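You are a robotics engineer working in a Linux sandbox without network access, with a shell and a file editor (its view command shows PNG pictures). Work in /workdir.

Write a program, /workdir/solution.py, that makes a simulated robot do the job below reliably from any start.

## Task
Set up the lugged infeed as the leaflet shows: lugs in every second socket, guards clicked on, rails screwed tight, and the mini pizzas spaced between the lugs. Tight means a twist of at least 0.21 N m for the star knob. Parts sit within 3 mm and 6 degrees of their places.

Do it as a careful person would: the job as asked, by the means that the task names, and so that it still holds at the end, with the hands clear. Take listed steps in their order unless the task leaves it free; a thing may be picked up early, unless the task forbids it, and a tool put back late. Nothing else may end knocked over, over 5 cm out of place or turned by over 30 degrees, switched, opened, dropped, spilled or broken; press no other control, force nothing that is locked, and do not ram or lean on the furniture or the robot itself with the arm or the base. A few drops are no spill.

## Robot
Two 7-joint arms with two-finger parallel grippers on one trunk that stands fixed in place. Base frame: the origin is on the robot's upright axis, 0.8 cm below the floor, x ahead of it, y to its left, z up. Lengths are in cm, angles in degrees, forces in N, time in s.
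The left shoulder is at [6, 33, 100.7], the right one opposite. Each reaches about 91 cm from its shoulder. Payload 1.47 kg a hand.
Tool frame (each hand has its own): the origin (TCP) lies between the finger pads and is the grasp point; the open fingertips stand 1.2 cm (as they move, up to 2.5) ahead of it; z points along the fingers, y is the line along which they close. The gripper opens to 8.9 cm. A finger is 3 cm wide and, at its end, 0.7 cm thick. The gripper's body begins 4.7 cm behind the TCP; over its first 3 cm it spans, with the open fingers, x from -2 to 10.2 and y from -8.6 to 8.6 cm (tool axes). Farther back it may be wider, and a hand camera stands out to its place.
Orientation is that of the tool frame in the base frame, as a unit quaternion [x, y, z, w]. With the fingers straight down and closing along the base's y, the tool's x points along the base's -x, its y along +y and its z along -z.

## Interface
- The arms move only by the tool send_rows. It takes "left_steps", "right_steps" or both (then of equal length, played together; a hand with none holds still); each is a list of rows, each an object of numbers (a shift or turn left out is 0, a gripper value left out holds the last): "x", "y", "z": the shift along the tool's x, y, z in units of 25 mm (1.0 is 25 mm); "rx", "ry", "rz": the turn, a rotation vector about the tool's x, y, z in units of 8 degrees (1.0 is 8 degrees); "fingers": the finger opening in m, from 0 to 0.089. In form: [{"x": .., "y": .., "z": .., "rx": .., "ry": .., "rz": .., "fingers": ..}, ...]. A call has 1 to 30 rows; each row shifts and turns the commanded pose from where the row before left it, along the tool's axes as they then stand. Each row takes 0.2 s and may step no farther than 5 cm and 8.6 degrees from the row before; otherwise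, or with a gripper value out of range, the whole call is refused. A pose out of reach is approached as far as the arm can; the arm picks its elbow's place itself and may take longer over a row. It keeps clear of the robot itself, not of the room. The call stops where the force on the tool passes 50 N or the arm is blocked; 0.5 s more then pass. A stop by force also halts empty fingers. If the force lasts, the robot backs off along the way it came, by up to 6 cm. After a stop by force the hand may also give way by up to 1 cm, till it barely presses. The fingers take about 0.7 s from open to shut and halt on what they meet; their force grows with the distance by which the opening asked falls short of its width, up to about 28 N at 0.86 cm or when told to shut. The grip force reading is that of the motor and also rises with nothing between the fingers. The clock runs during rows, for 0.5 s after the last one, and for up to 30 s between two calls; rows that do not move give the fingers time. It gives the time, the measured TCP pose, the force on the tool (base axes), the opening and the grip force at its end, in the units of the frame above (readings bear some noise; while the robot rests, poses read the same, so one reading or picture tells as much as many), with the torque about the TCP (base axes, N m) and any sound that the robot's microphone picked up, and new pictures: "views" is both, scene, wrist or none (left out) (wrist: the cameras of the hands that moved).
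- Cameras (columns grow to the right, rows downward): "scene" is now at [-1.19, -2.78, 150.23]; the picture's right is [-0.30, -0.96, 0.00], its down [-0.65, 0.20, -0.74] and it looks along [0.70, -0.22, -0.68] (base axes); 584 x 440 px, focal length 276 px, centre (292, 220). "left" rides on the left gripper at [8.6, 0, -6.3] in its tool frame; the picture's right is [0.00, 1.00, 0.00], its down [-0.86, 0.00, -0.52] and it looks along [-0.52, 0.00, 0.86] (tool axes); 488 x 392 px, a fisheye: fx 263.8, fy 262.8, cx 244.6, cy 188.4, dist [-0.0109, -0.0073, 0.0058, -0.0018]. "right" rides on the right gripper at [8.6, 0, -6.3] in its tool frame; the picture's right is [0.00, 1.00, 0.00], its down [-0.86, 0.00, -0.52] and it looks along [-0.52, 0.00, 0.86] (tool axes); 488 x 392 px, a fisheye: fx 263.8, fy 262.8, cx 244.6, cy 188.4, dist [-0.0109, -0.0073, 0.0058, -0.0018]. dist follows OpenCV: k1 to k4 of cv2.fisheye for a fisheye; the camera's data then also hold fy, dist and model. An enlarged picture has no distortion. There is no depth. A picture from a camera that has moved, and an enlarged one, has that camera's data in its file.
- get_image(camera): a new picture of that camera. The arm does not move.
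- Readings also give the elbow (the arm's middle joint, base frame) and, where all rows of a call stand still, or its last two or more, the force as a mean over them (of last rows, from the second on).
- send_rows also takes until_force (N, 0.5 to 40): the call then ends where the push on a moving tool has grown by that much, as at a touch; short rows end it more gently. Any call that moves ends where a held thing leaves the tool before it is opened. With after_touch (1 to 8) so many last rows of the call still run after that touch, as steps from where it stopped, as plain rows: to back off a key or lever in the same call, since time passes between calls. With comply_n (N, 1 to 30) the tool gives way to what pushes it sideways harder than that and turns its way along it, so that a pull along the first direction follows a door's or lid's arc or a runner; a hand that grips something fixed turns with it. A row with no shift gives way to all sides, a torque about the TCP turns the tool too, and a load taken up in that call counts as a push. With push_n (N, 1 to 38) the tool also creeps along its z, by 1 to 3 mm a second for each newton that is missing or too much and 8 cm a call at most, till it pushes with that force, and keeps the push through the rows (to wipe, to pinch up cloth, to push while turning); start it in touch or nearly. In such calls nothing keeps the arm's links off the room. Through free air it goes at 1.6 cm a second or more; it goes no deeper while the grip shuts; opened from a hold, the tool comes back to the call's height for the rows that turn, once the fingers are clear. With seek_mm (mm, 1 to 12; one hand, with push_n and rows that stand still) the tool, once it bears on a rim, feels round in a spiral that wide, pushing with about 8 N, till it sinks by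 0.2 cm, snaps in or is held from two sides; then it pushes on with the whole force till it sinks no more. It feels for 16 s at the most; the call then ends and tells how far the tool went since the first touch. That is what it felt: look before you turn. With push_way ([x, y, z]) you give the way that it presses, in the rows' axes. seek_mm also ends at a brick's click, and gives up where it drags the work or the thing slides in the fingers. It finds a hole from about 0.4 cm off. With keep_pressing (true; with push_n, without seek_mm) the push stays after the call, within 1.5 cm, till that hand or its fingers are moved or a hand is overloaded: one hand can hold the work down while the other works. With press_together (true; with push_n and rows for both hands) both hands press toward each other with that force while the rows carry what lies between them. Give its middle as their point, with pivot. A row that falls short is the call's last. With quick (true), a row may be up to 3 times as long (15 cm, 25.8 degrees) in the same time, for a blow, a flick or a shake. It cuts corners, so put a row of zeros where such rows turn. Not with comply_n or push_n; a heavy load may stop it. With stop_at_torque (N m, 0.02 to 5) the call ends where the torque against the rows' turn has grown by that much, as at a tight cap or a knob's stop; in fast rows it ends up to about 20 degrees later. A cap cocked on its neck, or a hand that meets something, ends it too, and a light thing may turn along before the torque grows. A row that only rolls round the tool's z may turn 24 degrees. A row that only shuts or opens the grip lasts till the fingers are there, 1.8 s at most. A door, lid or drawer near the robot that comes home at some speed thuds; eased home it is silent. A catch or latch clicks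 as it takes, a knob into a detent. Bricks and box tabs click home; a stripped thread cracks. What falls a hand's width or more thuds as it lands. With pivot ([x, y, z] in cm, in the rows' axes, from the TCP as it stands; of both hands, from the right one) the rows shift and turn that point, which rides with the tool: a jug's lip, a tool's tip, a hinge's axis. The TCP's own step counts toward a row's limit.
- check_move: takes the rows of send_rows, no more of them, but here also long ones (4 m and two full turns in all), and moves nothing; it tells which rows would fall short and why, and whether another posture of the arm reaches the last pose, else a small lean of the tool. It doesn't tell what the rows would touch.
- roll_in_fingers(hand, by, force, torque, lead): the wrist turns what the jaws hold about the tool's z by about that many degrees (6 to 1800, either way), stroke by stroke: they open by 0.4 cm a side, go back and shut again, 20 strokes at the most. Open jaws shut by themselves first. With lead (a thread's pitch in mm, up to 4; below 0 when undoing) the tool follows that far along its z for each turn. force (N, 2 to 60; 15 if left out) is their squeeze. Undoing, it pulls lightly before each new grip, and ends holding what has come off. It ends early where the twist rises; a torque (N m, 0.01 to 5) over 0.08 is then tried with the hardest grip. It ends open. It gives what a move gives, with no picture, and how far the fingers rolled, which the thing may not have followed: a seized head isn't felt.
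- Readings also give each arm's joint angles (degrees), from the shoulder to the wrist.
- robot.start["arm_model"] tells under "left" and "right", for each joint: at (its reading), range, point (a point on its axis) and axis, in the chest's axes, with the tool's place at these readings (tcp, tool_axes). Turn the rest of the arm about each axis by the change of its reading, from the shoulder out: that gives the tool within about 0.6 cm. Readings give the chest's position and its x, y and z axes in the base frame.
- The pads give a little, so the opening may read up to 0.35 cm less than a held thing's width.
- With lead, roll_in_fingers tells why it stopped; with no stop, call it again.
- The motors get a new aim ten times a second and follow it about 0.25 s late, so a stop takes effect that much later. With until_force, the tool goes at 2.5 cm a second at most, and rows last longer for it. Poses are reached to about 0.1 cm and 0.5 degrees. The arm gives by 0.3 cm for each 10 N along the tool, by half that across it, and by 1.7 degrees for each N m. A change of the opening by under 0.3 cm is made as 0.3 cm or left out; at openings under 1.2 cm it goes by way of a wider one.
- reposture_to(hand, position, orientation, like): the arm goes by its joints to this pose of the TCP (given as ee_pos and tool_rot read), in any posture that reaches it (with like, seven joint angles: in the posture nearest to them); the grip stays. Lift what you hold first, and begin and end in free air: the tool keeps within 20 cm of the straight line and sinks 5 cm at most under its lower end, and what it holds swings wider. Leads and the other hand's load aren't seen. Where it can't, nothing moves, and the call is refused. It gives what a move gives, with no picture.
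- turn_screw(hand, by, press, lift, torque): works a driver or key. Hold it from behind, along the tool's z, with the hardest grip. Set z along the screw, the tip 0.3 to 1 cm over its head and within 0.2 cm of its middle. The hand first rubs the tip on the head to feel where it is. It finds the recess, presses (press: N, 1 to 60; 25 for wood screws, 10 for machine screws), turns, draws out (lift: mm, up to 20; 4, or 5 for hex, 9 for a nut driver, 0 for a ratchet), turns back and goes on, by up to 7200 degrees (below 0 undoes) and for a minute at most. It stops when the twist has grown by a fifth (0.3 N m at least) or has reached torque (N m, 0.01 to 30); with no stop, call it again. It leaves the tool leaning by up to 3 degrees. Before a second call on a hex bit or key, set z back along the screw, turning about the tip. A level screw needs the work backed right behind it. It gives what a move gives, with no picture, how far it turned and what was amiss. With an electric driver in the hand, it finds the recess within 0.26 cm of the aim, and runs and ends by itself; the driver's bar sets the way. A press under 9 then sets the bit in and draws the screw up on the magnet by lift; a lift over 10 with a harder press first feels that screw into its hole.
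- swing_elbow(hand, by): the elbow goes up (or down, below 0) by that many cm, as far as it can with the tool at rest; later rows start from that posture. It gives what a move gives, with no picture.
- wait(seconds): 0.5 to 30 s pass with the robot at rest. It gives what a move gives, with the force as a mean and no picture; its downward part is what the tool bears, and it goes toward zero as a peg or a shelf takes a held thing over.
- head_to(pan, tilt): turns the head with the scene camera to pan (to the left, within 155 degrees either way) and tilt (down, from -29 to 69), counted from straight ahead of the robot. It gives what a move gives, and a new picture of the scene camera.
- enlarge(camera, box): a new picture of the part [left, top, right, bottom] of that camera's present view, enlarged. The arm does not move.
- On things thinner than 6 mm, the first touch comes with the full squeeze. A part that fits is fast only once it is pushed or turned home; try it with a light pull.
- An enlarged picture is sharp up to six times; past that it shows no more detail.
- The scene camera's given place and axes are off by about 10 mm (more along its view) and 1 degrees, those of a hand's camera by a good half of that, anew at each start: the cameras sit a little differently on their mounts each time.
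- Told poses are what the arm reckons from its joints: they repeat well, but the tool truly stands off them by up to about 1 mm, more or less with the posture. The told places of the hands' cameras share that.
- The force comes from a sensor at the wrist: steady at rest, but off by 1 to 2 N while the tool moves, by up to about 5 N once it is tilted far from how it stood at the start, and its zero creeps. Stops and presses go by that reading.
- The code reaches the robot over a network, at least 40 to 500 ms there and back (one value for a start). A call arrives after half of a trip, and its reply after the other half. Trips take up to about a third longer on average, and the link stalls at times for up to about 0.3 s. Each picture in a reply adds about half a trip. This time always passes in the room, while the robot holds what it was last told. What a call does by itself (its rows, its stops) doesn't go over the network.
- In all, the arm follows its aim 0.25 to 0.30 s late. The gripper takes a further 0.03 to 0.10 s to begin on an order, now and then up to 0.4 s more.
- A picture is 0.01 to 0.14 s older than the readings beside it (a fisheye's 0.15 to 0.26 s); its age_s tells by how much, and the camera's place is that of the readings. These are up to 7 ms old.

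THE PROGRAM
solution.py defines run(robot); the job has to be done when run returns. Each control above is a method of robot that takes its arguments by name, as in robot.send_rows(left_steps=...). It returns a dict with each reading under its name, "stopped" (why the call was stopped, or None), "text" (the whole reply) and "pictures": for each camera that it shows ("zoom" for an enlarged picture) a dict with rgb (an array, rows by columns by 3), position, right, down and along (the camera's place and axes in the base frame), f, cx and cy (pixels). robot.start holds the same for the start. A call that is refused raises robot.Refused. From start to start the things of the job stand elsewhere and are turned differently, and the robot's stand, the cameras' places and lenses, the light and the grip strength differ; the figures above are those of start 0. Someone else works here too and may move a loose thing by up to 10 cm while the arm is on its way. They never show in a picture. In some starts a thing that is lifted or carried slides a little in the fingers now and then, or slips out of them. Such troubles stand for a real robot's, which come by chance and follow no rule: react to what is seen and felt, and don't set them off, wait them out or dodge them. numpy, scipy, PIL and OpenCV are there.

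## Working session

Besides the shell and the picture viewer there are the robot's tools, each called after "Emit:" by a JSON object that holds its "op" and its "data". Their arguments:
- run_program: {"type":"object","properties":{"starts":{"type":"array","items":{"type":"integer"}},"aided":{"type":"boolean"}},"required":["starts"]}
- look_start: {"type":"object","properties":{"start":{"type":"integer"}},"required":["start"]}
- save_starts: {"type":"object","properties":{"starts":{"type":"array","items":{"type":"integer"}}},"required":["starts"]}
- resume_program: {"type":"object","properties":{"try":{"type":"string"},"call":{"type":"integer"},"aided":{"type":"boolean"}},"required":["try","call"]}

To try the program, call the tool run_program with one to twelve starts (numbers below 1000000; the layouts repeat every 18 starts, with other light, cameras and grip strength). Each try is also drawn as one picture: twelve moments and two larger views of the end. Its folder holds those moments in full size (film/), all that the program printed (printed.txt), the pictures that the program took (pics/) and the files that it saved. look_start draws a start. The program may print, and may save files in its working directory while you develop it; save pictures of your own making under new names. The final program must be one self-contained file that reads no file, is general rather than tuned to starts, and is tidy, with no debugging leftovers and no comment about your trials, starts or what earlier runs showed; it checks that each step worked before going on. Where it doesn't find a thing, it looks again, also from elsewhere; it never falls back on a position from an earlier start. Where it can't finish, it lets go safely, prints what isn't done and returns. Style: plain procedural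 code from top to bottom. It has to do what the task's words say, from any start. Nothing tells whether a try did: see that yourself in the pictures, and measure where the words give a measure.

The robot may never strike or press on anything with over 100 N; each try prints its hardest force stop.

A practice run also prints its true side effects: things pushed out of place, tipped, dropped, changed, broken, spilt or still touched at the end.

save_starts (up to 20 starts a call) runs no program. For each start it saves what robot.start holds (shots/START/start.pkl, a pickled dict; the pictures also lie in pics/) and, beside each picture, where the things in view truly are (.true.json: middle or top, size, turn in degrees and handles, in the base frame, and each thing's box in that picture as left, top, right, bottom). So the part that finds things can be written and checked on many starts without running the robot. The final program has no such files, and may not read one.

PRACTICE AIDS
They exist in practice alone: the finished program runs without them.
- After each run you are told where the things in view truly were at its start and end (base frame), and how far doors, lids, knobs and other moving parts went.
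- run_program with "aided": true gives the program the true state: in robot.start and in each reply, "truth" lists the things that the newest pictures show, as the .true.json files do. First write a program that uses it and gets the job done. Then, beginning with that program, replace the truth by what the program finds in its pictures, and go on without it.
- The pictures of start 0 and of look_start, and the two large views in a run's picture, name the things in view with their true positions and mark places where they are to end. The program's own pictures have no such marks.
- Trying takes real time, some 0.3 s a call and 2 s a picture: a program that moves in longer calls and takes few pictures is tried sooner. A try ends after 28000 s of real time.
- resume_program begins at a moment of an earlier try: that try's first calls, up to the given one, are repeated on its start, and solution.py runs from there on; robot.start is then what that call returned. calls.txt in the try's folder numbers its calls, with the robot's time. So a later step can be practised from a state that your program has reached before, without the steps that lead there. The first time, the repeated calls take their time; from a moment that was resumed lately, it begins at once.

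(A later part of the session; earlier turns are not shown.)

```bash
cd /workdir; cat src/c_bed.py src/d_parts.py
```

```text
# ---------------------------------------------------------------- measuring the bed

def bed_patterns():
    """How bright the bed and how brown its chain look from above, at two pixels a cm."""
    x, y = np.abs(np.meshgrid(np.arange(-66, 67) / 2, np.arange(-22, 23) / 2))
    brown = 1.0 * ((np.abs(wrap(x, 5)) < 1.55) & (x < 27) & (y < 1.45))
    bright = 1.0 * ((x < BED_HALF[0]) & (y < BED_HALF[1])) - brown
    bright[(np.abs(x - BLOCK_X) < 1.65) & (y < 2.15)] = -1.5
    return [cv2.GaussianBlur(pattern.astype(np.float32), (0, 0), 0.7)
            for pattern in (bright, brown[20:-20, 12:-12])]


def match_bed(view, guess, leeway, yaws, heights):
    """The score and the pose at which the bed's patterns suit a view best."""
    bright, brown = bed_patterns()
    results = []
    for yaw, height in product(yaws, heights):
        plane = guess @ upright((0, 0, height), yaw)
        plan = plan_view(view, plane, (33 + leeway, 11 + leeway), 2)
        plan.rgb[plan.hidden] = view.rgb[::8, ::8].mean((0, 1))
        grain = np.indices(plan.hidden.shape, np.float32).sum(0) % 2
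        warmth = (plan.rgb[..., 0] - plan.rgb[..., 2]) / (plan.rgb.sum(2) + 30) + 0.02 * grain
        scores = (cv2.matchTemplate(plan.rgb.mean(2) + 20 * grain, bright, cv2.TM_CCOEFF_NORMED)
                  + cv2.matchTemplate(warmth[20:-20, 12:-12], brown, cv2.TM_CCOEFF_NORMED))
        _, score, _, (column, row) = cv2.minMaxLoc(scores / 2)
        middle = point_at(plan, column + 66, row + 22)
        across = bearing(middle) - 90
        results.append((score, upright(middle, across + wrap(yaw_of(plane) - across, 180))))
    return max(results, key=lambda result: result[0])


def bed_in_scene(view):
    """The score and the rough pose of the bed in the scene camera's view."""
    ahead = apply(upright((0, 0, WORK_HEIGHT), bearing(view.pose[:3, 2])), (65, 0, 0))
    _, bed = match_bed(view, upright(ahead), 40, np.arange(0, 180, 2.5), (-6, -3, 0, 3))
    return match_bed(view, bed, 6, np.arange(-2, 2.1, 0.5), range(-4, 5))


def socket_middle(view, guess):
    """The middle of the empty socket's brown top near a pose, or None."""
    plan = plan_view(view, guess, (3.8, 3.8), 30)
    red, _, blue = cv2.split(cv2.GaussianBlur(plan.rgb, (0, 0), 1.2) + 5)
    brown = (red > 1.1 * blue) & (red < 1.9 * blue) & ~plan.hidden
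    if brown.mean() < 0.06:
        return None
    brown &= np.abs(np.log(red / np.percentile(red[brown], 60))) < 0.16
    x, y = np.abs(np.meshgrid(*[np.arange(-55, 56) / 30] * 2))
    ring = (x < 1.55) & (y < 1.45) & ((x > 0.67) | (y > 0.88))
    scores = cv2.matchTemplate(np.float32(brown), np.float32(1.5 * ring - 0.5), cv2.TM_CCORR)
    scores = cv2.GaussianBlur(scores, (0, 0), 2) / ring.sum()
    _, score, _, (column, row) = cv2.minMaxLoc(scores)
    if score < 0.62 or plan.hidden[row:row + 111, column:column + 111].any():
        return None
    row, column = ndimage.center_of_mass(np.maximum(scores - 0.95 * score, 0))
    return point_at(plan, column + 55, row + 55)


def socket_marks(view, bed):
    """The empty sockets in a view: their places in the bed frame, and where they seem to be."""
    marks = [((x, 0, 0), socket_middle(view, bed @ frame((x, 0, 0)))) for x in SOCKET_XS]
    marks = [mark for mark in marks if mark[1] is not None]
    return np.reshape(marks, (-1, 2, 3)).transpose(1, 0, 2)


def adjust(arm, sightings, height_spread=20):
    """Solves for the camera's mount and the bed's pose; gives the usual misfit in cm."""
    def unpack(values):
        return frame(values[:3], values[3:6]), arm.bed @ upright(values[6:9], values[9])

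    def misses(values):
        mount, bed = unpack(values)
        found = []
        for (view, places, marks), sag in zip(sightings, values[10:].reshape(-1, 3)):
            rays = apply(inv(view.pose), marks)
            expected = apply(inv(view.told @ mount), apply(bed, places) + sag)
            found.append(np.cross(expected, rays / norm(rays, axis=1, keepdims=True)))
        return np.concatenate(found)

    spreads = np.r_[[0.6] * 6, 20, 20, height_spread, 20, [0.035] * 3 * len(sightings)]
    values = least_squares(lambda v: np.r_[misses(v).ravel() / 0.025, v / spreads],
                           np.zeros(len(spreads)), loss="soft_l1", f_scale=2, x_scale=0.1).x
    misfit = np.median(norm(misses(values), axis=1))
    arm.mount, arm.bed = unpack(values)
    return misfit


def viewpoint(arm, place, height, turn=0, tilt=20, back=0):
    """A tool pose with the camera this high over a place in the bed frame, looking back at it."""
    point = apply(arm.bed, place)
    heading = yaw_of(arm.bed) + 90 + turn
    tilt = np.clip(norm((point - arm.shoulder)[:2]) - 30, 0, tilt)
    pose = tool_pose((0, 0, 0), heading, lean(tilt, heading))
    eye = apply(upright(point, heading), (back, 0, height))
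    return within_reach(arm, shifted(pose, eye - (pose @ arm.camera)[:3, 3]))


def find_bed(robot, arms):
    """The bed's rough pose, from the scene camera once the arms are out of its way."""
    pan, tilt = robot.start["head pan, tilt"]
    for arm in arms:
        arm.bed = upright((0, 0, WORK_HEIGHT), pan) @ upright((65, 0, 0), -90)
        park(arm)
    for turn in (0, -30, 30, -60, 60):
        reply = robot.head_to(pan=pan + turn, tilt=48 if turn else tilt)
        score, bed = bed_in_scene(scene_view(reply["pictures"]["scene"]))
        if score > 0.48:
            return bed
    raise Unfinished("the infeed was not found")


def feel_deck(arm):
    """Corrects the bed's height by a light touch on its deck."""
    tool = fingertips_on(arm, apply(arm.bed, (7 * arm.side, -5.3, DECK_Z)), 2)
    go(arm, raised(tool, HOVER), 2)
    move(arm, raised(tool, 1.5))
    arm.bed = raised(arm.bed, lower(arm, tool, 3, 1.0))


def calibrate(arm):
    """Measures the bed with this arm's camera, and with it how that camera sits on the hand."""
    near = [x for x in SOCKET_XS[1:-1] if norm((apply(arm.bed, (x, 0, 0)) - arm.shoulder)[:2]) < 80]
    first, middle, last = near[0], np.mean(near), near[-1]
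    for x, height in ((middle, 33), (first, 28), (last, 28)):
        go(arm, viewpoint(arm, (x, 0, 0), height, tilt=28), FULL_OPENING)
        view = look(arm)
        score, bed = match_bed(view, arm.bed, 14, np.arange(-5, 5.1), np.arange(-6, 6.1, 0.5))
        if score > 0.45:
            break
    else:
        raise Unfinished("the infeed was not found from above")
    table = plan_view(view, bed @ frame((x, 14, TABLE_Z)), (15, 3), 2)
    arm.bed, arm.gain = bed, TABLE_COLOUR / np.median(table.rgb[~table.hidden], axis=0)
    view = hand_view(arm, view.lens)
    sightings = [(view, *socket_marks(view, arm.bed))]
    for x, turn, tilt, back in ((middle, 0, 35, -3), (first, 0, 0, 7), (last, 0, 0, 7),
                                (last, 90, 0, 7), (first, 90, 0, 7),
                                (first, -90, 0, 7), (last, -90, 0, 7)):
        adjust(arm, sightings)
        go(arm, viewpoint(arm, (x, 0, 0), 16, turn, tilt, back), FULL_OPENING)
        view = look_closely(arm, apply(arm.bed, box((x - 7.5, x + 7.5), 2.5, (0,))))
        sightings.append((view, *socket_marks(view, arm.bed)))
    if sum(len(marks) > 1 for _, _, marks in sightings) < 5 or adjust(arm, sightings) > 0.06:
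        raise Unfinished("the infeed could not be measured")
    feel_deck(arm)
    adjust(arm, sightings, 0.02)


# ---------------------------------------------------------------- finding the parts

def rings(*profile, middle=(0, 0)):
    """Points on a round body, given as pairs of radius and height."""
    angles = np.radians(np.arange(0, 360, 15))
    return np.array([(middle[0] + radius * np.cos(a), middle[1] + radius * np.sin(a), z)
                     for radius, z in profile for a in angles])


def channels(plan):
    return cv2.split(cv2.GaussianBlur(plan.rgb, (0, 0), max(0.6, 0.04 * plan.scale)) + 5)


def blueness(red, green, blue):
    """Like the four that follow: a field that falls at the part's edge, and the part's pixels."""
    return 10 * np.log((blue + 20) / (red + 20)), (blue > 1.65 * red) & (blue > 1.33 * green)


def yellowness(red, green, blue):
    yellow = (green > 1.4 * blue) & (green > blue + 30) & (np.abs(red / green - 1.16) < 0.22)
    return 12 * np.minimum(np.log((red + 10) / (blue + 10)), 1.0), yellow


def greenness(red, green, blue):
    return (green - red) / 7, (green > 1.27 * red) & (green > 1.12 * blue) & (blue > 0.95 * red)


def brownness(red, green, blue):
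    baked = (np.maximum(red, green) > 1.35 * blue) & (red > 0.95 * blue)
    return 8 * np.log((red + 20) / (blue + 20)), ndimage.binary_fill_holes(baked)


def blackness(red, green, blue):
    warmth = np.log(red / blue)
    field = 20 * np.clip(warmth, -0.22, -0.04) - 12 * np.log(green + blue + 20)
    return field, (blue < 125) & (np.abs(warmth + 0.07) < 0.17)


def knob_spots(plan):
    """The pixels that are darker or less blue than all that lies a knob's radius around them."""
    red, green, blue = channels(plan)
    x, y = np.meshgrid(*[np.arange(-2.5 * plan.scale, 2.5 * plan.scale + 1) / plan.scale] * 2)
    away = np.hypot(x, y) + 1e-6
    ring = np.exp(-((away - 1.55) / 0.3) ** 2)
    scores = 0
    for field in (-12 * np.log(green + blue + 20), 80 * np.clip(np.log(red / blue), -0.22, -0.02)):
        slopes = [cv2.Sobel(field, -1, *order, scale=plan.scale / 8) for order in ((1, 0), (0, 1))]
        size = np.hypot(*slopes) + 4
        scores += np.maximum(0, sum(cv2.filter2D(slope / size, -1, -way / away * ring / ring.sum())
                                    for slope, way in zip(slopes, (x, y))))
    return (scores > 0.22) & (scores == ndimage.maximum_filter(scores, 2 * plan.scale))


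def make_kind(name, colour, solids, levels, symmetry, good, plain=None):
    """A kind of part.

    levels: the heights at which it may rest, the usual one first.
    good: the quality of fit from which it counts as seen.
    plain: the contrast that its top stays under and its underside passes.
    """
    return SimpleNamespace(name=name, colour=colour, solids=solids, levels=levels, symmetry=symmetry,
                           good=good, plain=plain, round=symmetry < 180, righted=None, flipped=False)


def toppled(kind, width, height, yaw=0, angle=90, underside=(), plain=None):
    """The kind as it lies after falling over, to be gripped across a width at its former height."""
    solids = [*kind.solids, *underside]
    fall = frame(turn=(0, angle, 0)) @ upright((0, 0, -height), yaw)
    middle = -apply(fall, np.concatenate(solids))[:, 2].min()
    fall = raised(fall, middle)
    fallen = make_kind(kind.name, kind.colour, [apply(fall, solid) for solid in solids],
                       (TABLE_Z, BOARD_Z, TRAY_Z, DECK_Z), 360, kind.good, plain)
    fallen.righted, fallen.flipped = kind, bool(kind.righted)
    fallen.fall, fallen.width, fallen.middle = fall, width, middle
    return fallen


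BLADE = np.r_[box(0.5, 1.3, (1.5, 4.48)), box(0.4, 1.4, (1.5, 4.48)), box(0.4, 1.3, (1.4, 4.58))]
PEG = box(0.4, 0.6, (0, 1.5))
STRIP = np.r_[box(22.0, (-0.2, 0.6), (1.5,)), box(22.0, (0.6,), (0.3,))]
LOBES = np.concatenate([rings((0.67, 1.42), (0.75, 1.67), (0.75, 2.45), (0.58, 2.7), middle=(x, 0))
                        for x in (-0.9, 0.9)])
STAR = [apply(upright((0, 0, 0), yaw), LOBES) for yaw in (0, 60, 120)]
HUB = rings((0.96, 0), (0.96, 1.5))
CRUST = rings((2.7, 0.2), (2.7, 1.2), (2.5, 1.7))

LUG = make_kind("lug", blueness, [BLADE], (TRAY_Z + LUG_SEAT, LUG_SEAT, DECK_Z, TABLE_Z), 180, 0.25)
GUARD = make_kind("guard", yellowness, [box(2.0, 2.5, (0, 2.0))], (TABLE_Z, BOARD_Z, TRAY_Z, DECK_Z), 180, 0.45, 1.3)
RAIL = make_kind("rail", greenness, [STRIP], (TABLE_Z, DECK_Z, 2.5), 360, 0.4)
KNOB = make_kind("knob", blackness, STAR, (TABLE_Z, BOARD_Z, TRAY_Z, DECK_Z), 60, 0.6, 2.2)
PIZZA = make_kind("pizza", brownness, [CRUST], (BOARD_Z, TABLE_Z, DECK_Z, 1.8), 15, 0.55)
KINDS = [LUG, GUARD, RAIL, KNOB, PIZZA]
LYING_GUARD = toppled(GUARD, 5.0, 1.0)
LYING_KNOB = toppled(KNOB, 3.08, 2.05, angle=82, underside=[HUB])
LYING_LUG = toppled(LUG, 1.0, 3.3, 90, underside=[PEG])
FALLEN = [toppled(LUG, 2.8, 3.3, underside=[PEG]), LYING_LUG,
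          LYING_GUARD, toppled(GUARD, 4.0, 1.0, 90), toppled(LYING_GUARD, 5.0, 2.0, plain=GUARD.plain),
          LYING_KNOB, toppled(LYING_KNOB, 3.08, LYING_KNOB.middle, angle=98, plain=KNOB.plain),
          toppled(LYING_LUG, 1.0, LYING_LUG.middle)]
COUNTS = {"lug": 6, "guard": 2, "rail": 2, "knob": 4, "pizza": 5}
LOOKOUTS = [(-39, -4), (-36, -14), (-18, -14), (0, -14), (18, -14), (36, -14), (42, -1),
            (-24, 17), (24, 17), (-34, 19), (34, 19), (-52, -6), (54, -6), (-20, 0), (0, 0), (20, 0)]


def bounds(kind):
    points = np.concatenate(kind.solids)
    return points.min(0), points.max(0)


def side_up_suits(view, kind, pose):
    """Whether the face that is up looks as it should: a top is plain, an underside is not."""
    shades = colours_at(view, pose, rings(*[(r, bounds(kind)[1][2]) for r in (0.1, 0.3, 0.45, 0.7, 0.85)])
                        * (*bounds(kind)[1][:2], 1)).sum(1)
    dark, light = np.percentile(shades, (8, 92))
    return kind.plain is None or (light > kind.plain * dark) == kind.flipped


def measure(views, kind, guess, spreads=(1, 1, 20)):
    """Refines a part's pose; gives the fit's quality, from 0 to 1, and the pose.

    The spreads tell how far x, y and the turn may be off; three more also free the height and the tilt.
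    """
    low, high = bounds(kind)
    middle = apply(guess, (low + high) / 2)
    half = np.maximum(high - low, high[2] - low[2])[:2] / 2 + 2.5
    plans = [plan_view(view, upright(middle, yaw_of(guess)), half, 12 if kind is RAIL else 24) for view in views]
    plans = [plan for plan in plans if plan.hidden[silhouette(plan, kind.solids, guess)].mean() < 0.45]
    if len(plans) <= len(views) / 2:
        return 0.0, guess
    for plan in plans:
        plan.field, plan.coloured = kind.colour(*channels(plan))

    def place(change):
        x, y, turn, z, *tilt = np.r_[change, 0, 0, 0][:6]
        return shifted(turned(guess, (*tilt, turn * (kind is not PIZZA)), middle), (x, y, z))

    share, pose = fit_outline(plans, kind.solids, place, spreads, 0.3 if kind is PIZZA else 0.15)
    shown = np.concatenate([plan.coloured[silhouette(plan, kind.solids, pose) & ~plan.hidden] for plan in plans])
    return share * min(1, (1.5 if kind.flipped else 1.25) * shown.sum() / max(len(shown), 100)), pose


def blobs(view, kind, height):
    """Rough poses, at the height of their middles, of what looks like parts of a kind."""
    low, high = bounds(kind)
    plan = plan_view(view, upright((*view.pose[:2, 3], height)), [32 if kind is RAIL else 22] * 2, 6)
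    _, coloured = kind.colour(*channels(plan))
    if kind.name == "knob":
        coloured = knob_spots(plan) & (cv2.blur(np.float32(coloured), (15, 15)) > 0.55)
    labels, count = ndimage.label(coloured & ~plan.hidden)
    for label in range(1, count + 1):
        pixels = np.argwhere(labels == label)[:, ::-1]
        centre, (width, depth), angle = cv2.minAreaRect(np.float32(pixels))
        size = len(pixels) / plan.scale ** 2 / np.prod((high - low)[:2])
        whole = kind is not RAIL or abs(max(width, depth) / plan.scale - 44) < 4
        if kind.name == "knob" or (0.4 < size < 5 and whole):
            yield upright(point_at(plan, *centre), angle + 90 * ((width > depth) != (kind is RAIL)))


def colours_at(view, pose, points):
    return sample(view.rgb, project(view, apply(pose, points))[None])[0]


def with_tabs_right(job, view, bed, rail):
    """The rail's pose, turned round if its steel tabs are on the other side of the green strip.

    On the steel deck the tabs hardly show, so there a rail points the way it was last held.
    """
    tabs = box((-16, -14, 14, 16), (-3.6, -2.8, -2.0), (0.4,))
    options = rail, rail @ upright((0, 0.4, 0), 180)
    if on_bed(inv(bed) @ rail):
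        return max(options, key=lambda pose: (inv(bed @ job.astray.pose) @ pose)[0, 0])
    return max(options, key=lambda pose: np.abs(
        colours_at(view, pose, tabs) - colours_at(view, pose, tabs * (0.75, 1, 1))).sum())


def topping_of(view, pizza):
    red, green, _ = colours_at(view, pizza, rings((0.6, 1.7), (1.1, 1.7), (1.6, 1.7))).T
    return "spinach" if np.sum(green > 1.1 * red) > np.sum(red > 1.4 * green) else "pepperoni"


def masked(job, view, bed, level):
    """The view without the fitted parts, and for what lies on the table without the bed."""
    hidden = view.hidden.copy()
    for part in job.parts:
        if part.fitted and part.kind is not RAIL:
            hidden |= silhouette(view, part.kind.solids, bed @ part.pose, 1)
    if level < LUG_SEAT - 0.5:
        deck = [box((x, x + 3.1), BED_HALF[1], (DECK_Z,)) for x in np.arange(-31, 30, 3.1)]
        hidden |= silhouette(view, deck, bed, 1)
    return SimpleNamespace(**{**vars(view), "hidden": hidden})


def may_rest(job, kind, pose):
    """Whether a pose is at a level that suits what lies under it."""
    if on_bed(pose):
        return pose[2, 3] > LUG_SEAT - 0.1
    ground = max([TABLE_Z] + [top for place, half, _, top in job.fixtures
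                              if np.all(np.abs((inv(place) @ pose)[:2, 3]) < half)])
    in_tray = kind is LUG and ground != BOARD_Z and abs(pose[2, 3] - LUG.levels[0]) < 0.1
    return pose[1, 3] > TABLE_EDGE and (in_tray or abs(pose[2, 3] - ground) < 0.1)


def parts_in(job, view, bed, kind, level):
    """The parts of a kind that a view from above shows at a level, with poses in the bed frame.

    One that has gone astray may lie anyhow, so a poor fit will do, but it stays doubtful.
    """
    view, middle = masked(job, view, bed, level), np.mean(bounds(kind), axis=0)
    for blob in blobs(view, kind, bed[2, 3] + level + middle[2]):
        if not may_rest(job, kind, raised(inv(bed) @ blob, -middle[2])):
            continue
        square = yaw_of(bed) - yaw_of(blob)
        turns = {"lug": (0, square), "guard": (0, 90), "rail": (0,),
                 "knob": (0, 20, 40), "pizza": (square,)}[kind.name]
        if kind.righted and not kind.flipped:
            turns = range(0, 360, 60 if kind.name == "knob" else 90)
        quality, pose = max((measure([view], kind, blob @ upright((0, 0, 0), turn) @ frame(-middle))
                             for turn in turns), key=lambda fit: fit[0])
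        doubtful = is_astray(job, kind)
        if quality > (0.15 if doubtful and kind.name != "knob" else kind.good - 0.1 * doubtful):
            pose = with_tabs_right(job, view, bed, pose) if kind is RAIL else pose
            yield SimpleNamespace(kind=kind, pose=inv(bed) @ pose, quality=quality, doubtful=doubtful,
                                  topping=topping_of(view, pose) if kind is PIZZA else None,
                                  fitted=False, placed=False, stuck=False)


def is_astray(job, kind):
    return job.astray is not None and job.astray.kind.name == kind.name


def distance(pose, other):
    return norm(pose[:2, 3] - other[:2, 3])


def nearest_arm(job, place):
    return min(job.arms, key=lambda arm: norm(apply(arm.bed, place) - arm.shoulder))


def hover_over(arm, place, height):
    """Brings the hand's camera over a place, or as near as it gets: any view is of some use."""
    with suppress(Mishap, arm.robot.Refused):
        go(arm, viewpoint(arm, place, height, tilt=25), FULL_OPENING)


def look_down(job, x, y):
    arm = nearest_arm(job, (x, y, 0))
    hover_over(arm, (x, y, 0), 25 if on_bed(frame((x, y, 0))) else 22)
    return look(arm), arm.bed


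def is_same(part, other):
    return (part.kind.name == other.kind.name and on_bed(part.pose) == on_bed(other.pose)
            and distance(part.pose, other.pose) < 2.9)


def note_parts(job, view, bed):
    """Brings the list of parts up to date with a view from above.

    Once a part has gone astray, its kind is also looked for on other surfaces and fallen over.
    """
    seen = [part for kind in KINDS + FALLEN for level in kind.levels
            if is_astray(job, kind) or (level == kind.levels[0] and not kind.righted)
            for part in parts_in(job, view, bed, kind, level)]
    older = [part for part in job.parts if not part.fitted and distance(part.pose, inv(bed) @ view.pose) > 5]
    job.parts = [part for part in job.parts if part.fitted]
    for part in sorted(seen + older, key=lambda part: (part.doubtful, -part.quality)):
        others = job.parts + job.ghosts * part.doubtful
        if not any(is_same(part, other) for other in others):
            job.parts.append(part)


def note_board(job, view, bed):
    """Notes the blue board on which the pizzas wait."""
    plan = plan_view(view, upright((*view.pose[:2, 3], bed[2, 3] + BOARD_Z)), (25, 25), 4)
    red, _, blue = channels(plan)
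    labels, count = ndimage.label((blue > 1.6 * red) & ~plan.hidden)
    for label in range(1, count + 1):
        centre, size, angle = cv2.minAreaRect(np.float32(np.argwhere(labels == label)[:, ::-1]))
        if min(size) > 10 * plan.scale:
            job.fixtures.append((inv(bed) @ upright(point_at(plan, *centre), angle),
                                 np.array(size) / 2 / plan.scale, 0, BOARD_Z))


def surroundings(arm, part, margin):
    low, high = bounds(part.kind)
    return apply(arm.bed @ part.pose, box(*zip(low - margin, high + margin)))


def is_possible(kind, pose):
    """Whether a part at this pose keeps out of the table and of the bed's frame."""
    x, y, z = apply(pose, np.concatenate([*kind.solids, [(0, 0, 0)]])).T
    over_frame = (np.abs(x) < BED_HALF[0] - 0.5) & (np.abs(np.abs(y) - 5.5) < 2.5)
    return np.all(z > np.where(over_frame, DECK_Z, TABLE_Z) - 0.7)


def best_posture(views, bed, part):
    """The quality, the pose and the way of lying with which a part suits several views best."""
    middle = apply(bed @ part.pose, np.mean(bounds(part.kind), axis=0))
    fits = [(*measure(views, part.kind, bed @ part.pose), part.kind)]
    for kind in KINDS + FALLEN:
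        if kind.name == part.kind.name:
            turns = (0,) if kind is RAIL or kind is PIZZA else range(0, 180 if kind.flipped else kind.symmetry, 30)
            leans = [(0, 0, 0)] + [lean(25, way) for way in range(0, 360, 60) if kind is PIZZA]
            for turn, tilt, lift in product(turns, leans, (-1, 0, 1)):
                guess = frame(middle + lift * UP, tilt) @ upright((0, 0, 0), yaw_of(bed @ part.pose) + turn)
                guess = guess @ frame(-np.mean(bounds(kind), axis=0))
                fits.append((*measure(views, kind, guess, (1, 1, 20, 1, 20, 20)), kind))
    fits = [(quality * is_possible(kind, inv(bed) @ pose) * (1 if side_up_suits(views[0], kind, pose) else 0.6),
             inv(bed) @ pose, kind) for quality, pose, kind in fits]
    return max(fits, key=lambda fit: fit[0] - tilt_of(fit[1]) / 400)


def levelled(kind, pose):
    """The pose laid flat on a known surface, if it nearly lies so."""
    level = min(kind.levels, key=lambda level: abs(level - pose[2, 3]))
    if tilt_of(pose) > 12 or abs(level - pose[2, 3]) > 0.4:
        return pose
    x, y, _ = apply(pose, (0, 0, np.mean(bounds(kind), axis=0)[2]))
    return upright((x, y, level), yaw_of(pose))


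def examine(job, part, least):
    """Looks at a doubtful part from three sides, to see whether it is one and how it lies."""
    arm, views = nearest_arm(job, part.pose[:3, 3]), []
    away = -1 if part.pose[1, 3] < 4 else 1
    for aside in ((0, 0), (-6, 4 * away), (6, 4 * away)):
        hover_over(arm, (*part.pose[:2, 3] + aside, 0), 26 if part.kind is RAIL else 17)
        view = look(arm) if part.kind is RAIL else look_closely(arm, surroundings(arm, part, 2))
        views.append(masked(job, view, arm.bed, part.pose[2, 3]))
    quality, pose, kind = best_posture(views, arm.bed, part)
    if quality > least:
        part.kind, part.pose, part.doubtful = kind, levelled(kind, pose), False
    else:
        job.ghosts.append(part)
        forget(job, part)


def forget(job, part):
    job.parts = [other for other in job.parts if other is not part]


def on_bed(pose):
    return bool(np.all(np.abs(pose[:2, 3]) < BED_HALF))


def sort_out(job, kind, least):
    """Examines the doubtful parts of a kind, the likeliest first; gives the parts that are sure."""
    while True:
        parts = [part for part in job.parts if part.kind.name == kind.name]
        sure = [part for part in parts if not part.doubtful]
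        if len(sure) >= min(len(parts), COUNTS[kind.name]):
            job.parts = [part for part in job.parts if not part.doubtful]
            return sure
        examine(job, max(parts, key=lambda part: (part.doubtful, part.quality)), least)


def find(job, kind, goal, topping=None):
    """The loose part of a kind that suits a goal best; searches the table if some are missing.

    Parts on the bed are in the way and come first, those that no hand got at come last.
    """
    usual = {"lug": (-39, -4), "rail": goal[:2, 3], "pizza": (42, -1)}.get(kind.name, (goal[0, 3], -99))
    start = job.astray.pose[:2, 3] if is_astray(job, kind) else usual
    for least in (0.66, 0.6, 0.5):
        for looks, spot in enumerate(sorted(LOOKOUTS, key=lambda spot: norm(np.subtract(spot, start)))):
            parts = sort_out(job, kind, least)
            loose = [part for part in parts if part.topping == topping and not part.fitted]
            if loose and (len(parts) >= COUNTS[kind.name] or not is_astray(job, kind) or looks > 3):
                return min(loose, key=lambda part: (part.stuck, not on_bed(part.pose), distance(part.pose, goal)))
            note_parts(job, *look_down(job, *spot))
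        job.ghosts = []
        if not is_astray(job, kind):
            job.astray = SimpleNamespace(kind=kind, pose=goal)
    raise Unfinished(f"a {kind.name} was not found")
```

```bash
cd /workdir; cat src/e_plan.py src/f_handle.py
```

```text
# ---------------------------------------------------------------- choosing grasps

HEADINGS = np.arange(0, 360, 15)
PITCHES = (0, 4, -4, 8, -8, 12, -12, 16, -16, 22, -22, 30, -30, 38, -38, 52, 60)
NUDGES = ((0, 0, 0), (0.6, 0, 0), (-0.6, 0, 0), (0, 0, 0.35))
STYLES = list(product(PITCHES, NUDGES))


def grasp_of(kind, heading, pitch, nudge):
    """How the tool holds a part from a heading in the part's frame, or None if it can't."""
    slant = ahead = 1.5 * np.sin(np.radians(pitch))
    if kind.righted and heading % 180 == 0:
        width, room, tips, ahead = kind.width, 1.2, max(kind.middle - abs(slant), 0.25), 0
    elif pitch > 40:
        return None
    elif kind is LUG and heading % 180 == 90:
        width, room, tips = 1.0, 1.3, 2.6
    elif kind is GUARD and heading % 90 == 0:
        width, room, tips = 4.0 if heading % 180 else 5.0, 1.2, 0.5
    elif kind is KNOB:
        width, room, tips = 3.08, 1.3, 1.35
    elif kind is PIZZA:
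        width, room, tips = 5.4, 0.5, 0.3
    else:
        return None
    pose = tool_pose((ahead, 0, tips + abs(slant)), 0, lean(pitch, 0)) @ frame((0, 0, -tip_ahead(width)))
    return SimpleNamespace(pose=upright((0, 0, 0), heading) @ shifted(pose, nudge), width=width, opening=width + room)


@cache
def gripper_points(opening):
    """Points all over the lower faces of the gripper."""
    steps = [np.linspace(0, 1, count)[:, None] for count in (5, 9)]
    points = []
    for solid in gripper_solids(opening):
        corners = solid[np.lexsort(solid.T)]
        a, b, c, _ = corners[-4:]
        share = steps[int(norm(b - a) > 5)]
        points += [a + share * (b - a) + across * (c - a) for across in share]
        points += [low + share * (high - low) for low, high in zip(corners[-4:], corners[:4])]
    return np.concatenate(points)


def bulk(kind):
    """Points all through a part."""
    solids = kind.solids + {"lug": [PEG], "knob": [HUB]}.get(kind.name, []) * (not kind.righted)
    corners = np.concatenate(solids)
    grid = box(*np.linspace(corners.min(0) + 0.05, corners.max(0) - 0.05, 9).T)
    return grid[np.any([Delaunay(solid).find_simplex(grid) >= 0 for solid in solids], axis=0)]


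def obstacles(job, but=None):
    """All that stands on the table, as columns: pose, half size, corner radius, top."""
    columns = [(np.eye(4), BED_HALF, 0, DECK_Z)] + job.fixtures
    for x, y in product((-1, 1), repeat=2):
        columns += [(upright((x * STUD_X, y * STUD_Y, 0)), (0, 0), 0.4, STUD_TOP),
                    (upright((x * 26, y * 9, 0)), (2, 1.3), 0, TABLE_Z + 0.8),
                    (upright((x * BLOCK_X, y, 0)), (1.65, 1.15), 0, 1.5)]
    for part in job.parts:
        if part is not but:
            points = apply(part.pose, np.concatenate(part.kind.solids))
            centre, size, yaw = cv2.minAreaRect(np.float32(points[:, :2]))
            radius = min(size) / 2 * part.kind.round
            half = np.maximum(np.array(size) / 2, part.kind is RAIL) - radius
            columns.append((upright((*centre, 0), yaw), half, radius, points[:, 2].max()))
    return columns


def obstacles_near(job, part, pose):
    return [column for column in obstacles(job, part)
            if distance(column[0], pose) < 14 + max(column[1])]


def clearance(columns, points):
    """How far sideways the points (bed frame) stay from all columns that are as high as they."""
    least = 5.0 if points[:, 2].min() > TABLE_Z else -1.0
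    for pose, half, radius, top in columns:
        low = points[points[:, 2] < top + 0.2, :2]
        if len(low):
            gaps = np.abs((low - pose[:2, 3]) @ pose[:2, :2]) - half
            least = min(least, norm(np.maximum(gaps, 0), axis=1).min() - radius)
    return least


def effort(arm, tool, hover=HOVER):
    """How awkward it is for an arm to work with the tool at a pose in the bed frame."""
    pose = arm.bed @ tool
    if tilt_of(pose) < 115 or not reaches(arm, pose, raised(pose, hover)):
        return np.inf
    roll = abs(wrap(heading_and_swing(pose)[0] - outward(arm, pose[:3, 3])))
    cramped = norm((apply(pose, (0, 0, -WRIST_BACK)) - arm.shoulder)[:2]) < 17
    return np.inf if roll > 165 or cramped else roll / 30


def grasp_costs(job, part, pose):
    """The cost of holding the part at a pose, by arm, heading and style."""
    columns = obstacles_near(job, part, pose)
    costs = np.full((len(job.arms), len(HEADINGS), len(STYLES)), np.inf)
    for (h, heading), (p, style) in product(enumerate(HEADINGS), enumerate(STYLES)):
        grasp = grasp_of(part.kind, heading, *style)
        efforts = np.array([effort(arm, pose @ grasp.pose) if grasp else np.inf for arm in job.arms])
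        if efforts.min() < np.inf:
            room = clearance(columns, apply(pose @ grasp.pose, gripper_points(grasp.opening)))
            if room > 0.15:
                costs[:, h, p] = efforts + 40 * max(0, 0.8 - room)
    return costs


def strokes_of(costs):
    """How far a knob can be turned clockwise from each centred grasp, in whole lobes."""
    free = np.cumprod([np.roll(np.isfinite(costs), k, axis=1) for k in range(1, 21)], axis=0)
    return free.sum(0) // 4 * 60 * [not any(nudge) for _, nudge in STYLES]


def best_leg(job, kind, start_costs, end, end_costs):
    """The cheapest way for one hand to take a part and set it down at the end pose."""
    own = [abs(pitch) * (1 + (kind is PIZZA)) + 20 * any(nudge) for pitch, nudge in STYLES]
    own = own + np.abs(wrap(HEADINGS, 60))[:, None] * (kind is KNOB)
    shifts = range(0, len(HEADINGS), 1 if kind.round else kind.symmetry // 15)
    totals = np.array([start_costs + own + np.roll(end_costs, -k, axis=1) for k in shifts])
    s, a, h, p = np.unravel_index(totals.argmin(), totals.shape)
    return SimpleNamespace(cost=totals.min(), arm=job.arms[a], grasp=grasp_of(kind, HEADINGS[h], *STYLES[p]),
                           end=end @ upright((0, 0, 0), 15 * shifts[s]), final=False,
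                           index=(a, (h + shifts[s]) % len(HEADINGS), p))


def stopovers(job, part, kind):
    """Free places where a part can wait, lying as a kind, for the other hand or another grasp."""
    if kind.righted:
        places = [upright((x, y, z), yaw) for x, (y, z), yaw in
                  product((-21, -8, 0, 8, 21), ((-5.3, DECK_Z), (FRONT_Y, TABLE_Z)), (0, 180))]
    else:
        places = {"lug": [upright((x, 0, LUG_SEAT)) for x in (0, -10, 10)],
                  "guard": [upright((x, -5.3, DECK_Z), 90) for x in (-8, 0, 8)],
                  "knob": [upright((x, -STUD_Y, DECK_Z)) for x in (-8, 0, 8)],
                  "pizza": [upright((x, FRONT_Y, TABLE_Z)) for x in (0, -10, 10)]}[kind.name]
    columns, body = obstacles(job, part)[1:], np.concatenate(kind.solids) * 0.9 + 0.1 * UP
    return [place for place in places if clearance(columns, apply(place, body)) > 0]


def cheapest(legs):
    return min(legs, key=lambda leg: leg.cost, default=SimpleNamespace(cost=np.inf))


def righting_leg(job, part, start):
    """The leg that stands a fallen part up, once it has been laid out where that can be done."""
    kind = part.kind
    ends = [place @ upright((0, 0, 0), yaw) @ inv(kind.fall) for place in stopovers(job, part, kind.righted)
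            for yaw in range(0, 360, 180 if kind.righted is LUG else 90)]
    ends = [(end, grasp_costs(job, part, end)) for end in ends]

    def onward(costs):
        return cheapest(best_leg(job, kind, costs, *end) for end in ends)

    if part.placed and onward(start).cost < np.inf:
        return onward(start)
    legs = []
    for place in stopovers(job, part, kind):
        middle = grasp_costs(job, part, place)
        legs.append(best_leg(job, kind, start, place, middle))
        legs[-1].cost += onward(middle).cost + 0.2 * distance(place, part.pose)
    return cheapest(legs)


def route(job, part, goal, failures=0):
    """The next leg of a part's way: straight to the goal, or to a stopover.

    After failures, the grasps are shuffled more and more, so that the same one isn't tried forever.
    """
    start = grasp_costs(job, part, part.pose)
    start += job.random.uniform(0, 20 * max(failures - 1, 0), start.shape)
    if part.kind.righted:
        return righting_leg(job, part, start)
    end = grasp_costs(job, part, goal)
    strokes = strokes_of(end)
    if part.kind is KNOB:
        end = np.where(strokes > 0, end + 2000 / np.maximum(strokes, 1), np.inf)
    best = best_leg(job, part.kind, start, goal, end)
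    best.final, best.stroke = True, strokes[best.index]
    for place in stopovers(job, part, part.kind) if best.cost > end.min() + 35 else ():
        middle = grasp_costs(job, part, place)
        leg = best_leg(job, part.kind, start, place, middle)
        leg.cost += 25 + best_leg(job, part.kind, middle, goal, end).cost - 2 * min(middle.min(), 30)
        if leg.cost < best.cost - 100 * part.placed * best.final:
            best = leg
    return best


def any_grasp(job, part):
    """An arm and a grasp, out of many random ones, that get a good piece of a part between the pads."""
    columns, points = obstacles_near(job, part, part.pose), apply(part.pose, bulk(part.kind))
    options = []
    for heading, tilt, toward, ahead, depth in job.random.uniform(
            (0, 0, 0, -2.2, -2), (360, 35, 360, 2.2, 1.2), (12000, 5)):
        tips = tool_pose(points.mean(0), heading, lean(tilt, toward)) @ frame((ahead, 0, depth))
        x, y, z = apply(inv(tips), points).T
        between = y[(np.abs(x) < 1.5) & (z < 0)]
        askew = np.degrees(np.arccos(np.abs(tips[:3, 1] @ part.pose[:3, :3]).max()))
        if len(between) > 0.12 * len(points) and askew < 35:
            opening = round(np.ptp(between) + 0.9, 1)
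            tool = tips @ frame((0, between.min() + np.ptp(between) / 2, -tip_ahead(opening - 1)))
            room = clearance(columns, apply(tool, gripper_points(opening)))
            cost = askew + 0.3 * tilt - 80 * len(between) / len(points) - 100 * min(room, 0.3)
            grasp = SimpleNamespace(pose=inv(part.pose) @ tool, width=None, opening=opening)
            options += [SimpleNamespace(arm=arm, grasp=grasp, cost=cost + effort(arm, tool))
                        for arm in job.arms if room > 0]
    return cheapest(options)


# ---------------------------------------------------------------- handling the small parts

def inspect(job, arm, part):
    """Measures a part again from close by, or from right above where it doesn't show well so."""
    for moving in (part.kind is PIZZA and on_bed(part.pose), True):
        if moving:
            hover_over(arm, part.pose[:3, 3] * (1, 1.2, 0), 17)
        view = look_closely(arm, surroundings(arm, part, 1))
        view = masked(job, view, arm.bed, part.pose[2, 3])
        quality, pose = measure([view], part.kind, arm.bed @ part.pose)
        if quality > 0.55:
            part.pose = inv(arm.bed) @ pose
            return
    raise Mishap(f"the {part.kind.name} is not where it was")


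def close_on(arm, width, opening=0.0):
    """Shuts the fingers on a part that keeps them this far apart, where that is known."""
    grip(arm, opening)
    arm.width, arm.gripped_at = width or max(arm.opening, 1.2), arm.aim
    check_hold(arm)


def release(arm, opening):
    arm.width = None
    grip(arm, opening)


def squared(held, kind):
    """A part's pose in the tool frame once the jaws have centred it and turned it square."""
    turn = 0 if kind is PIZZA else wrap(bearing(held[1, :3]) - 90, 60 if kind is KNOB else 90)
    return shifted(held @ upright((0, 0, 0), turn), (0, -held[1, 3], 0))


def pick(job, arm, part, grasp):
    """Takes hold of a part; gives its pose in the tool frame."""
    hover = grasp.pose @ frame((0, 0, -HOVER))
    opening = grasp.opening + 0.6 * (part.kind is PIZZA and not on_bed(part.pose))
    go(arm, within_reach(arm, arm.bed @ part.pose @ hover), opening)
    inspect(job, arm, part)
    pose = arm.bed @ part.pose
    go(arm, pose @ hover, opening)
    if not move(arm, pose @ grasp.pose, 0.4, until_force=6):
        raise Mishap("the fingers met something")
    close_on(arm, *((PIZZA_GRIP, PIZZA_GRIP) if part.kind is PIZZA else (grasp.width, 0)))
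    return squared(inv(arm.pose) @ pose, part.kind)


def carry(job, arm, part, held, tool):
    """Lifts the held part and brings it over a pose of the tool, rising only where it has to.

    A pizza goes along the open table in front of the infeed rather than over the lugs.
    """
    if not move(arm, raised(arm.aim, 3), 0.5, until_force=15):
        raise Mishap(f"the {part.kind.name} is stuck")
    corners = [tool]
    if part.kind is PIZZA and not on_bed(part.pose):
        corners[:0] = [shifted(tool, apply(arm.bed, (x, FRONT_Y, 0)) - tool[:3, 3])
                       for x in (part.pose[0, 3], (inv(arm.bed) @ tool)[0, 3])]
    poses = line(arm.aim, corners[0], 2, wrist_spin(arm, corners[0]))
    poses += [pose for a, b in zip(corners, corners[1:]) for pose in line(a, b, 2)]
    points = np.r_[apply(held, bulk(part.kind)), gripper_points(arm.width)]
    columns = obstacles(job, part) + [(np.eye(4), np.add(BED_HALF, (4, 0)), 0, 1.5)] * (part.kind is LUG)
    way = [arm.aim]
    for pose in poses:
        pose, rise = raised(pose, way[-1][2, 3] - pose[2, 3]), 0
        while clearance(columns, apply(inv(arm.bed) @ pose, points) + (rise - 1.1) * UP) < 1.2:
            rise += 0.3
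        way += line(way[-1], raised(way[-1], rise), 1.2) * (rise > 0) + [raised(pose, rise)]
    follow(arm, way[1:])


def lower(arm, tool, force=4, beyond=0.25):
    """Lowers the tool until what it holds bears on something; gives its height over the pose."""
    move(arm, raised(tool, -beyond), 0.15, until_force=force)
    return arm.pose[2, 3] - tool[2, 3]


def feel_in(arm, tool, rim, slack, force, turns=(0,)):
    """Taps around a pose until the held part sinks past a rim this high above it.

    The taps lie on a grid of shifts and turns, and follow the place that went deepest.
    A touch above the rim shows that the part has slid down in the fingers.
    """
    untried = list(product(range(-5, 6), range(-5, 6), turns))
    best, lowest, slid = np.zeros(3), np.inf, 0.0
    if not move(arm, raised(tool, rim + 1.4), 0.45, until_force=8):
        raise Mishap("something is in the way")
    for _ in range(40):
        untried.sort(key=lambda trial: norm(trial - best) + 0.2 * norm(trial) + 0.01 * trial[1])
        trial = np.array(untried.pop(0))
        place = shifted(turned(tool, 0.4 * trial[2] * UP, tool[:3, 3]), arm.bed[:3, :2] @ trial[:2] * 0.13)
        settle(arm, raised(place, arm.aim[2, 3] - tool[2, 3]))
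        height = lower(arm, place, force)
        slid = np.clip(height - rim - 0.1, slid, 1.0)
        if height < slack + slid:
            return
        if height < lowest - 0.06:
            best, lowest = trial, height
        move(arm, raised(place, rim + slid + 0.5))
    raise Mishap("the part did not go in")


def let_go(arm, opening):
    release(arm, opening)
    move(arm, arm.aim @ frame((0, 0, -HOVER)), 1.5)


def has_clicked(arm):
    return "snap" in arm.sounds or "click" in arm.sounds


def press_guard(arm, guard):
    """Presses a guard down with the fingertips, harder and harder, until it clicks."""
    tool = fingertips_on(arm, apply(arm.bed @ guard, (0, 0, 2)), 2)
    grip(arm, 2)
    travel(arm, raised(tool, 2), CARRY_HEIGHT)
    if lower(arm, tool) > 0.7:
        raise Mishap("the guard is not over its block")
    for force in (16, 23, 30, 38, 38):
        if not has_clicked(arm):
            send(arm, [arm.aim] * 12, push_n=force, push_way=(-tool[2, :3]).tolist())
    move(arm, raised(arm.aim, HOVER), 1)
    if not has_clicked(arm):
        raise Mishap("the guard did not click")
    grip(arm, 6.2)


def twist(arm, axis, angle, step=23.9, **options):
    """Turns the tool about an upright axis; an upright tool turns about its own."""
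    leaning = norm(heading_and_swing(arm.aim)[1]) > 1.5
    count = int(np.ceil(abs(angle) / (min(step, 8.4) if leaning else step)))
    return send(arm, [turned(arm.aim, a * UP, axis) if leaning else arm.aim @ upright((0, 0, 0), -a)
                      for a in np.linspace(0, angle, count + 1)[1:]], **options)


def held_twist(arm):
    """The mean of several readings of the torque with which the knob resists."""
    return np.mean([arm.robot.wait(seconds=0.5)[arm.name + "_torque"][2] for _ in range(6)])


def start_thread(arm, rest, axis):
    """Turns the held knob on the tip of its stud, here and there, until it resists a light pull."""
    for trial in sorted(product(range(-2, 3), repeat=2), key=norm):
        shift = arm.bed[:3, :2] @ trial * 0.15
        move(arm, shifted(rest, shift + (arm.aim[2, 3] - rest[2, 3]) * UP))
        lower(arm, shifted(rest, shift), 3, 0.4)
        move(arm, raised(arm.aim, -0.2))
        pressed = arm.aim
        twist(arm, axis + shift, -60, 8)
        if not move(arm, raised(arm.aim, 1.1), 0.1, until_force=7):
            move(arm, raised(arm.aim, pressed[2, 3] - arm.aim[2, 3]))
            return
        twist(arm, axis + shift, 60)
    raise Mishap("the knob did not catch the thread")


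def screw_knob(arm, leg):
    """Screws the held knob down its stud, stroke by stroke, and in small steps once it resists.

    It is done when the twist reads TIGHT, or has read SNUG and the lobes push the pads apart.
    """
    tool, axis = arm.bed @ leg.end @ leg.grasp.pose, (arm.bed @ leg.end)[:3, 3]
    strokes, careful, best, narrowest = 0, 0, 0.0, arm.opening
    while strokes * leg.stroke < 9 * 360:
        done = (heading_and_swing(tool)[0] - heading_and_swing(arm.aim)[0] + 20) % 360 - 20
        if done > leg.stroke - 2:
            strokes += 1
            release(arm, leg.grasp.opening)
            twist(arm, axis, done)
            settle(arm, raised(tool, max(0, KNOB_TRAVEL - THREAD_PITCH * strokes * leg.stroke / 360)))
            close_on(arm, leg.grasp.width)
            move(arm, raised(arm.aim, -0.15))
            narrowest = min(narrowest, arm.opening)
        elif careful:
            twist(arm, axis, -4, 2)
            careful, best = careful - 1, max(best, held_twist(arm))
            if best > TIGHT or (best > SNUG and arm.opening > narrowest + 0.13):
                return
        elif not twist(arm, axis, done - leg.stroke, 23.9 if (strokes + 1) * leg.stroke < 1700 else 8,
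                       stop_at_torque=0.12):
            careful = 15
    raise Mishap("the knob did not get tight")


def put(job, arm, part, held, leg):
    """Carries the held part to the leg's end, and fits it there or sets it down."""
    kind, end, tool = part.kind, leg.end, arm.bed @ leg.end @ inv(held)
    if kind.round:
        tool = arm.bed @ end @ leg.grasp.pose
        tool = shifted(tool, (arm.bed @ end - tool @ held)[:3, 3])
    if tilt_of(end) > 45:
        kind, end, held = kind.righted, end @ kind.fall, held @ kind.fall
    to_screw = kind is KNOB and leg.final
    if to_screw and distance(part.pose, end) < 0.6 and not move(arm, raised(arm.aim, 1), 0.1, until_force=7):
        move(arm, arm.gripped_at)
    else:
        if kind is not PIZZA or distance(part.pose, end) > 0.6:
            carry(job, arm, part, held, tool)
        arm.sounds = ""
        if kind is LUG:
            feel_in(arm, tool, -LUG_SEAT, 0.7, 10)
        elif kind is GUARD and leg.final:
            feel_in(arm, tool, 0.9, 0.6, 10)
        elif to_screw:
            move(arm, raised(tool, KNOB_TRAVEL + 1.2), 0.4, until_force=4)
            start_thread(arm, raised(tool, KNOB_TRAVEL), (arm.bed @ end)[:3, 3])
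        elif move(arm, raised(tool, 0.8), 0.4, until_force=4):
            settle(arm, raised(tool, 0.8))
            lower(arm, tool, 3, 0.1 if kind is PIZZA else 0.4)
    if to_screw:
        screw_knob(arm, leg)
    part.kind, part.placed = kind, True
    part.pose = upright(end[:3, 3], yaw_of(inv(arm.bed) @ arm.pose @ held))
    let_go(arm, leg.grasp.opening)
    if kind is GUARD and leg.final:
        press_guard(arm, end)


def dislodge(job, arm, part, grasp):
    """Pinches a part that lies awkwardly and lays it, anyhow, on the open table."""
    columns = obstacles(job, part)
    place = max(box(np.arange(-30, 31), (FRONT_Y,), (TABLE_Z + 0.1,)), key=lambda spot: (
        clearance(columns, spot[None]) - norm(apply(arm.bed, spot) - arm.shoulder) / 50))
    held = pick(job, arm, part, grasp)
    lowest = apply(part.pose, bulk(part.kind))[:, 2].min()
    shift = place - (*part.pose[:2, 3], lowest)
    tool = shifted(arm.aim, arm.bed[:3, :3] @ shift)
    carry(job, arm, part, held, tool)
    lower(arm, within_reach(arm, tool), 3, 1.5)
    let_go(arm, arm.opening + 1.5)
    part.pose = shifted(part.pose, shift)


def slide_pizza(arm, pizza):
    """Draws a pizza to the middle between two lugs, with the shut fingertips lightly on its top."""
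    top = apply(pizza.pose, (0, 0, 1.7))
    start, end = (fingertips_on(arm, apply(arm.bed, place), 0)
                  for place in (top, (np.clip(round(top[0], -1), -20, 20), 0, top[2])))
    go(arm, raised(start, HOVER), 0)
    move(arm, raised(start, -0.6), 0.1, until_force=2)
    move(arm, raised(end, arm.aim[2, 3] - end[2, 3]), 0.15, push_n=2.5, until_force=4)
    move(arm, raised(arm.aim, HOVER), 1)


def set_down(arm):
    """Takes whatever the hand still holds back to where it was gripped, and lets go."""
    if holds(arm):
        with suppress(Mishap, arm.robot.Refused):
            if distance(arm.aim, arm.gripped_at) > 1 and move(arm, raised(arm.aim, 2.5), 0.3, until_force=10):
                travel(arm, within_reach(arm, raised(arm.gripped_at, 2)), 7, 2)
        arm.width = None
        move(arm, raised(arm.aim, TABLE_Z + 2 - (inv(arm.bed) @ arm.aim)[2, 3]), 0.2, until_force=3)
    let_go(arm, max(arm.opening + 1.2, 2.3))


def look_again(job, part):
    """Forgets how a part lay, and looks for it where it was last known to be."""
    forget(job, part)
    job.astray = part
    job.ghosts = [ghost for ghost in job.ghosts if distance(ghost.pose, part.pose) > 8]
    note_parts(job, *look_down(job, *part.pose[:2, 3]))


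def recover(job, arm, part, trouble):
    """Frees the hand after a mishap and looks for the part."""
    print(f"Trying again, since {trouble}.")
    if arm.width is not None and not holds(arm):
        part.pose = inv(arm.bed) @ arm.pose @ inv(arm.gripped_at) @ arm.bed @ part.pose
    set_down(arm)
    look_again(job, part)


def free(job, part):
    """Moves a part that no usual grasp gets at."""
    arm = nearest_arm(job, part.pose[:3, 3])
    try:
        if part.kind is PIZZA and on_bed(part.pose):
            slide_pizza(arm, part)
        elif part.kind is not PIZZA and (way := any_grasp(job, part)).cost < np.inf:
            arm = way.arm
            dislodge(job, arm, part, way.grasp)
        look_again(job, part)
    except (Mishap, job.robot.Refused) as trouble:
        recover(job, arm, part, trouble)


def fit(job, kind, goal, topping=None):
    """Brings a part of a kind to its goal and checks that it sits there."""
    failures = 0
    for _ in range(20):
        part = find(job, kind, goal, topping)
        leg = route(job, part, goal, failures)
        if leg.cost == np.inf:
            if part.stuck or on_bed(part.pose):
                free(job, part)
            part.stuck = True
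            continue
        try:
            put(job, leg.arm, part, pick(job, leg.arm, part, leg.grasp), leg)
            inspect(job, leg.arm, part)
        except (Mishap, job.robot.Refused) as trouble:
            failures += 1
            recover(job, leg.arm, part, trouble)
            continue
        if leg.final and distance(part.pose, goal) < (0.2 if kind is PIZZA else 0.4):
            part.pose, part.fitted = goal, True
            for other in job.parts:
                other.stuck = False
            return part
    raise Unfinished(f"a {kind.name} could not be fitted")
```

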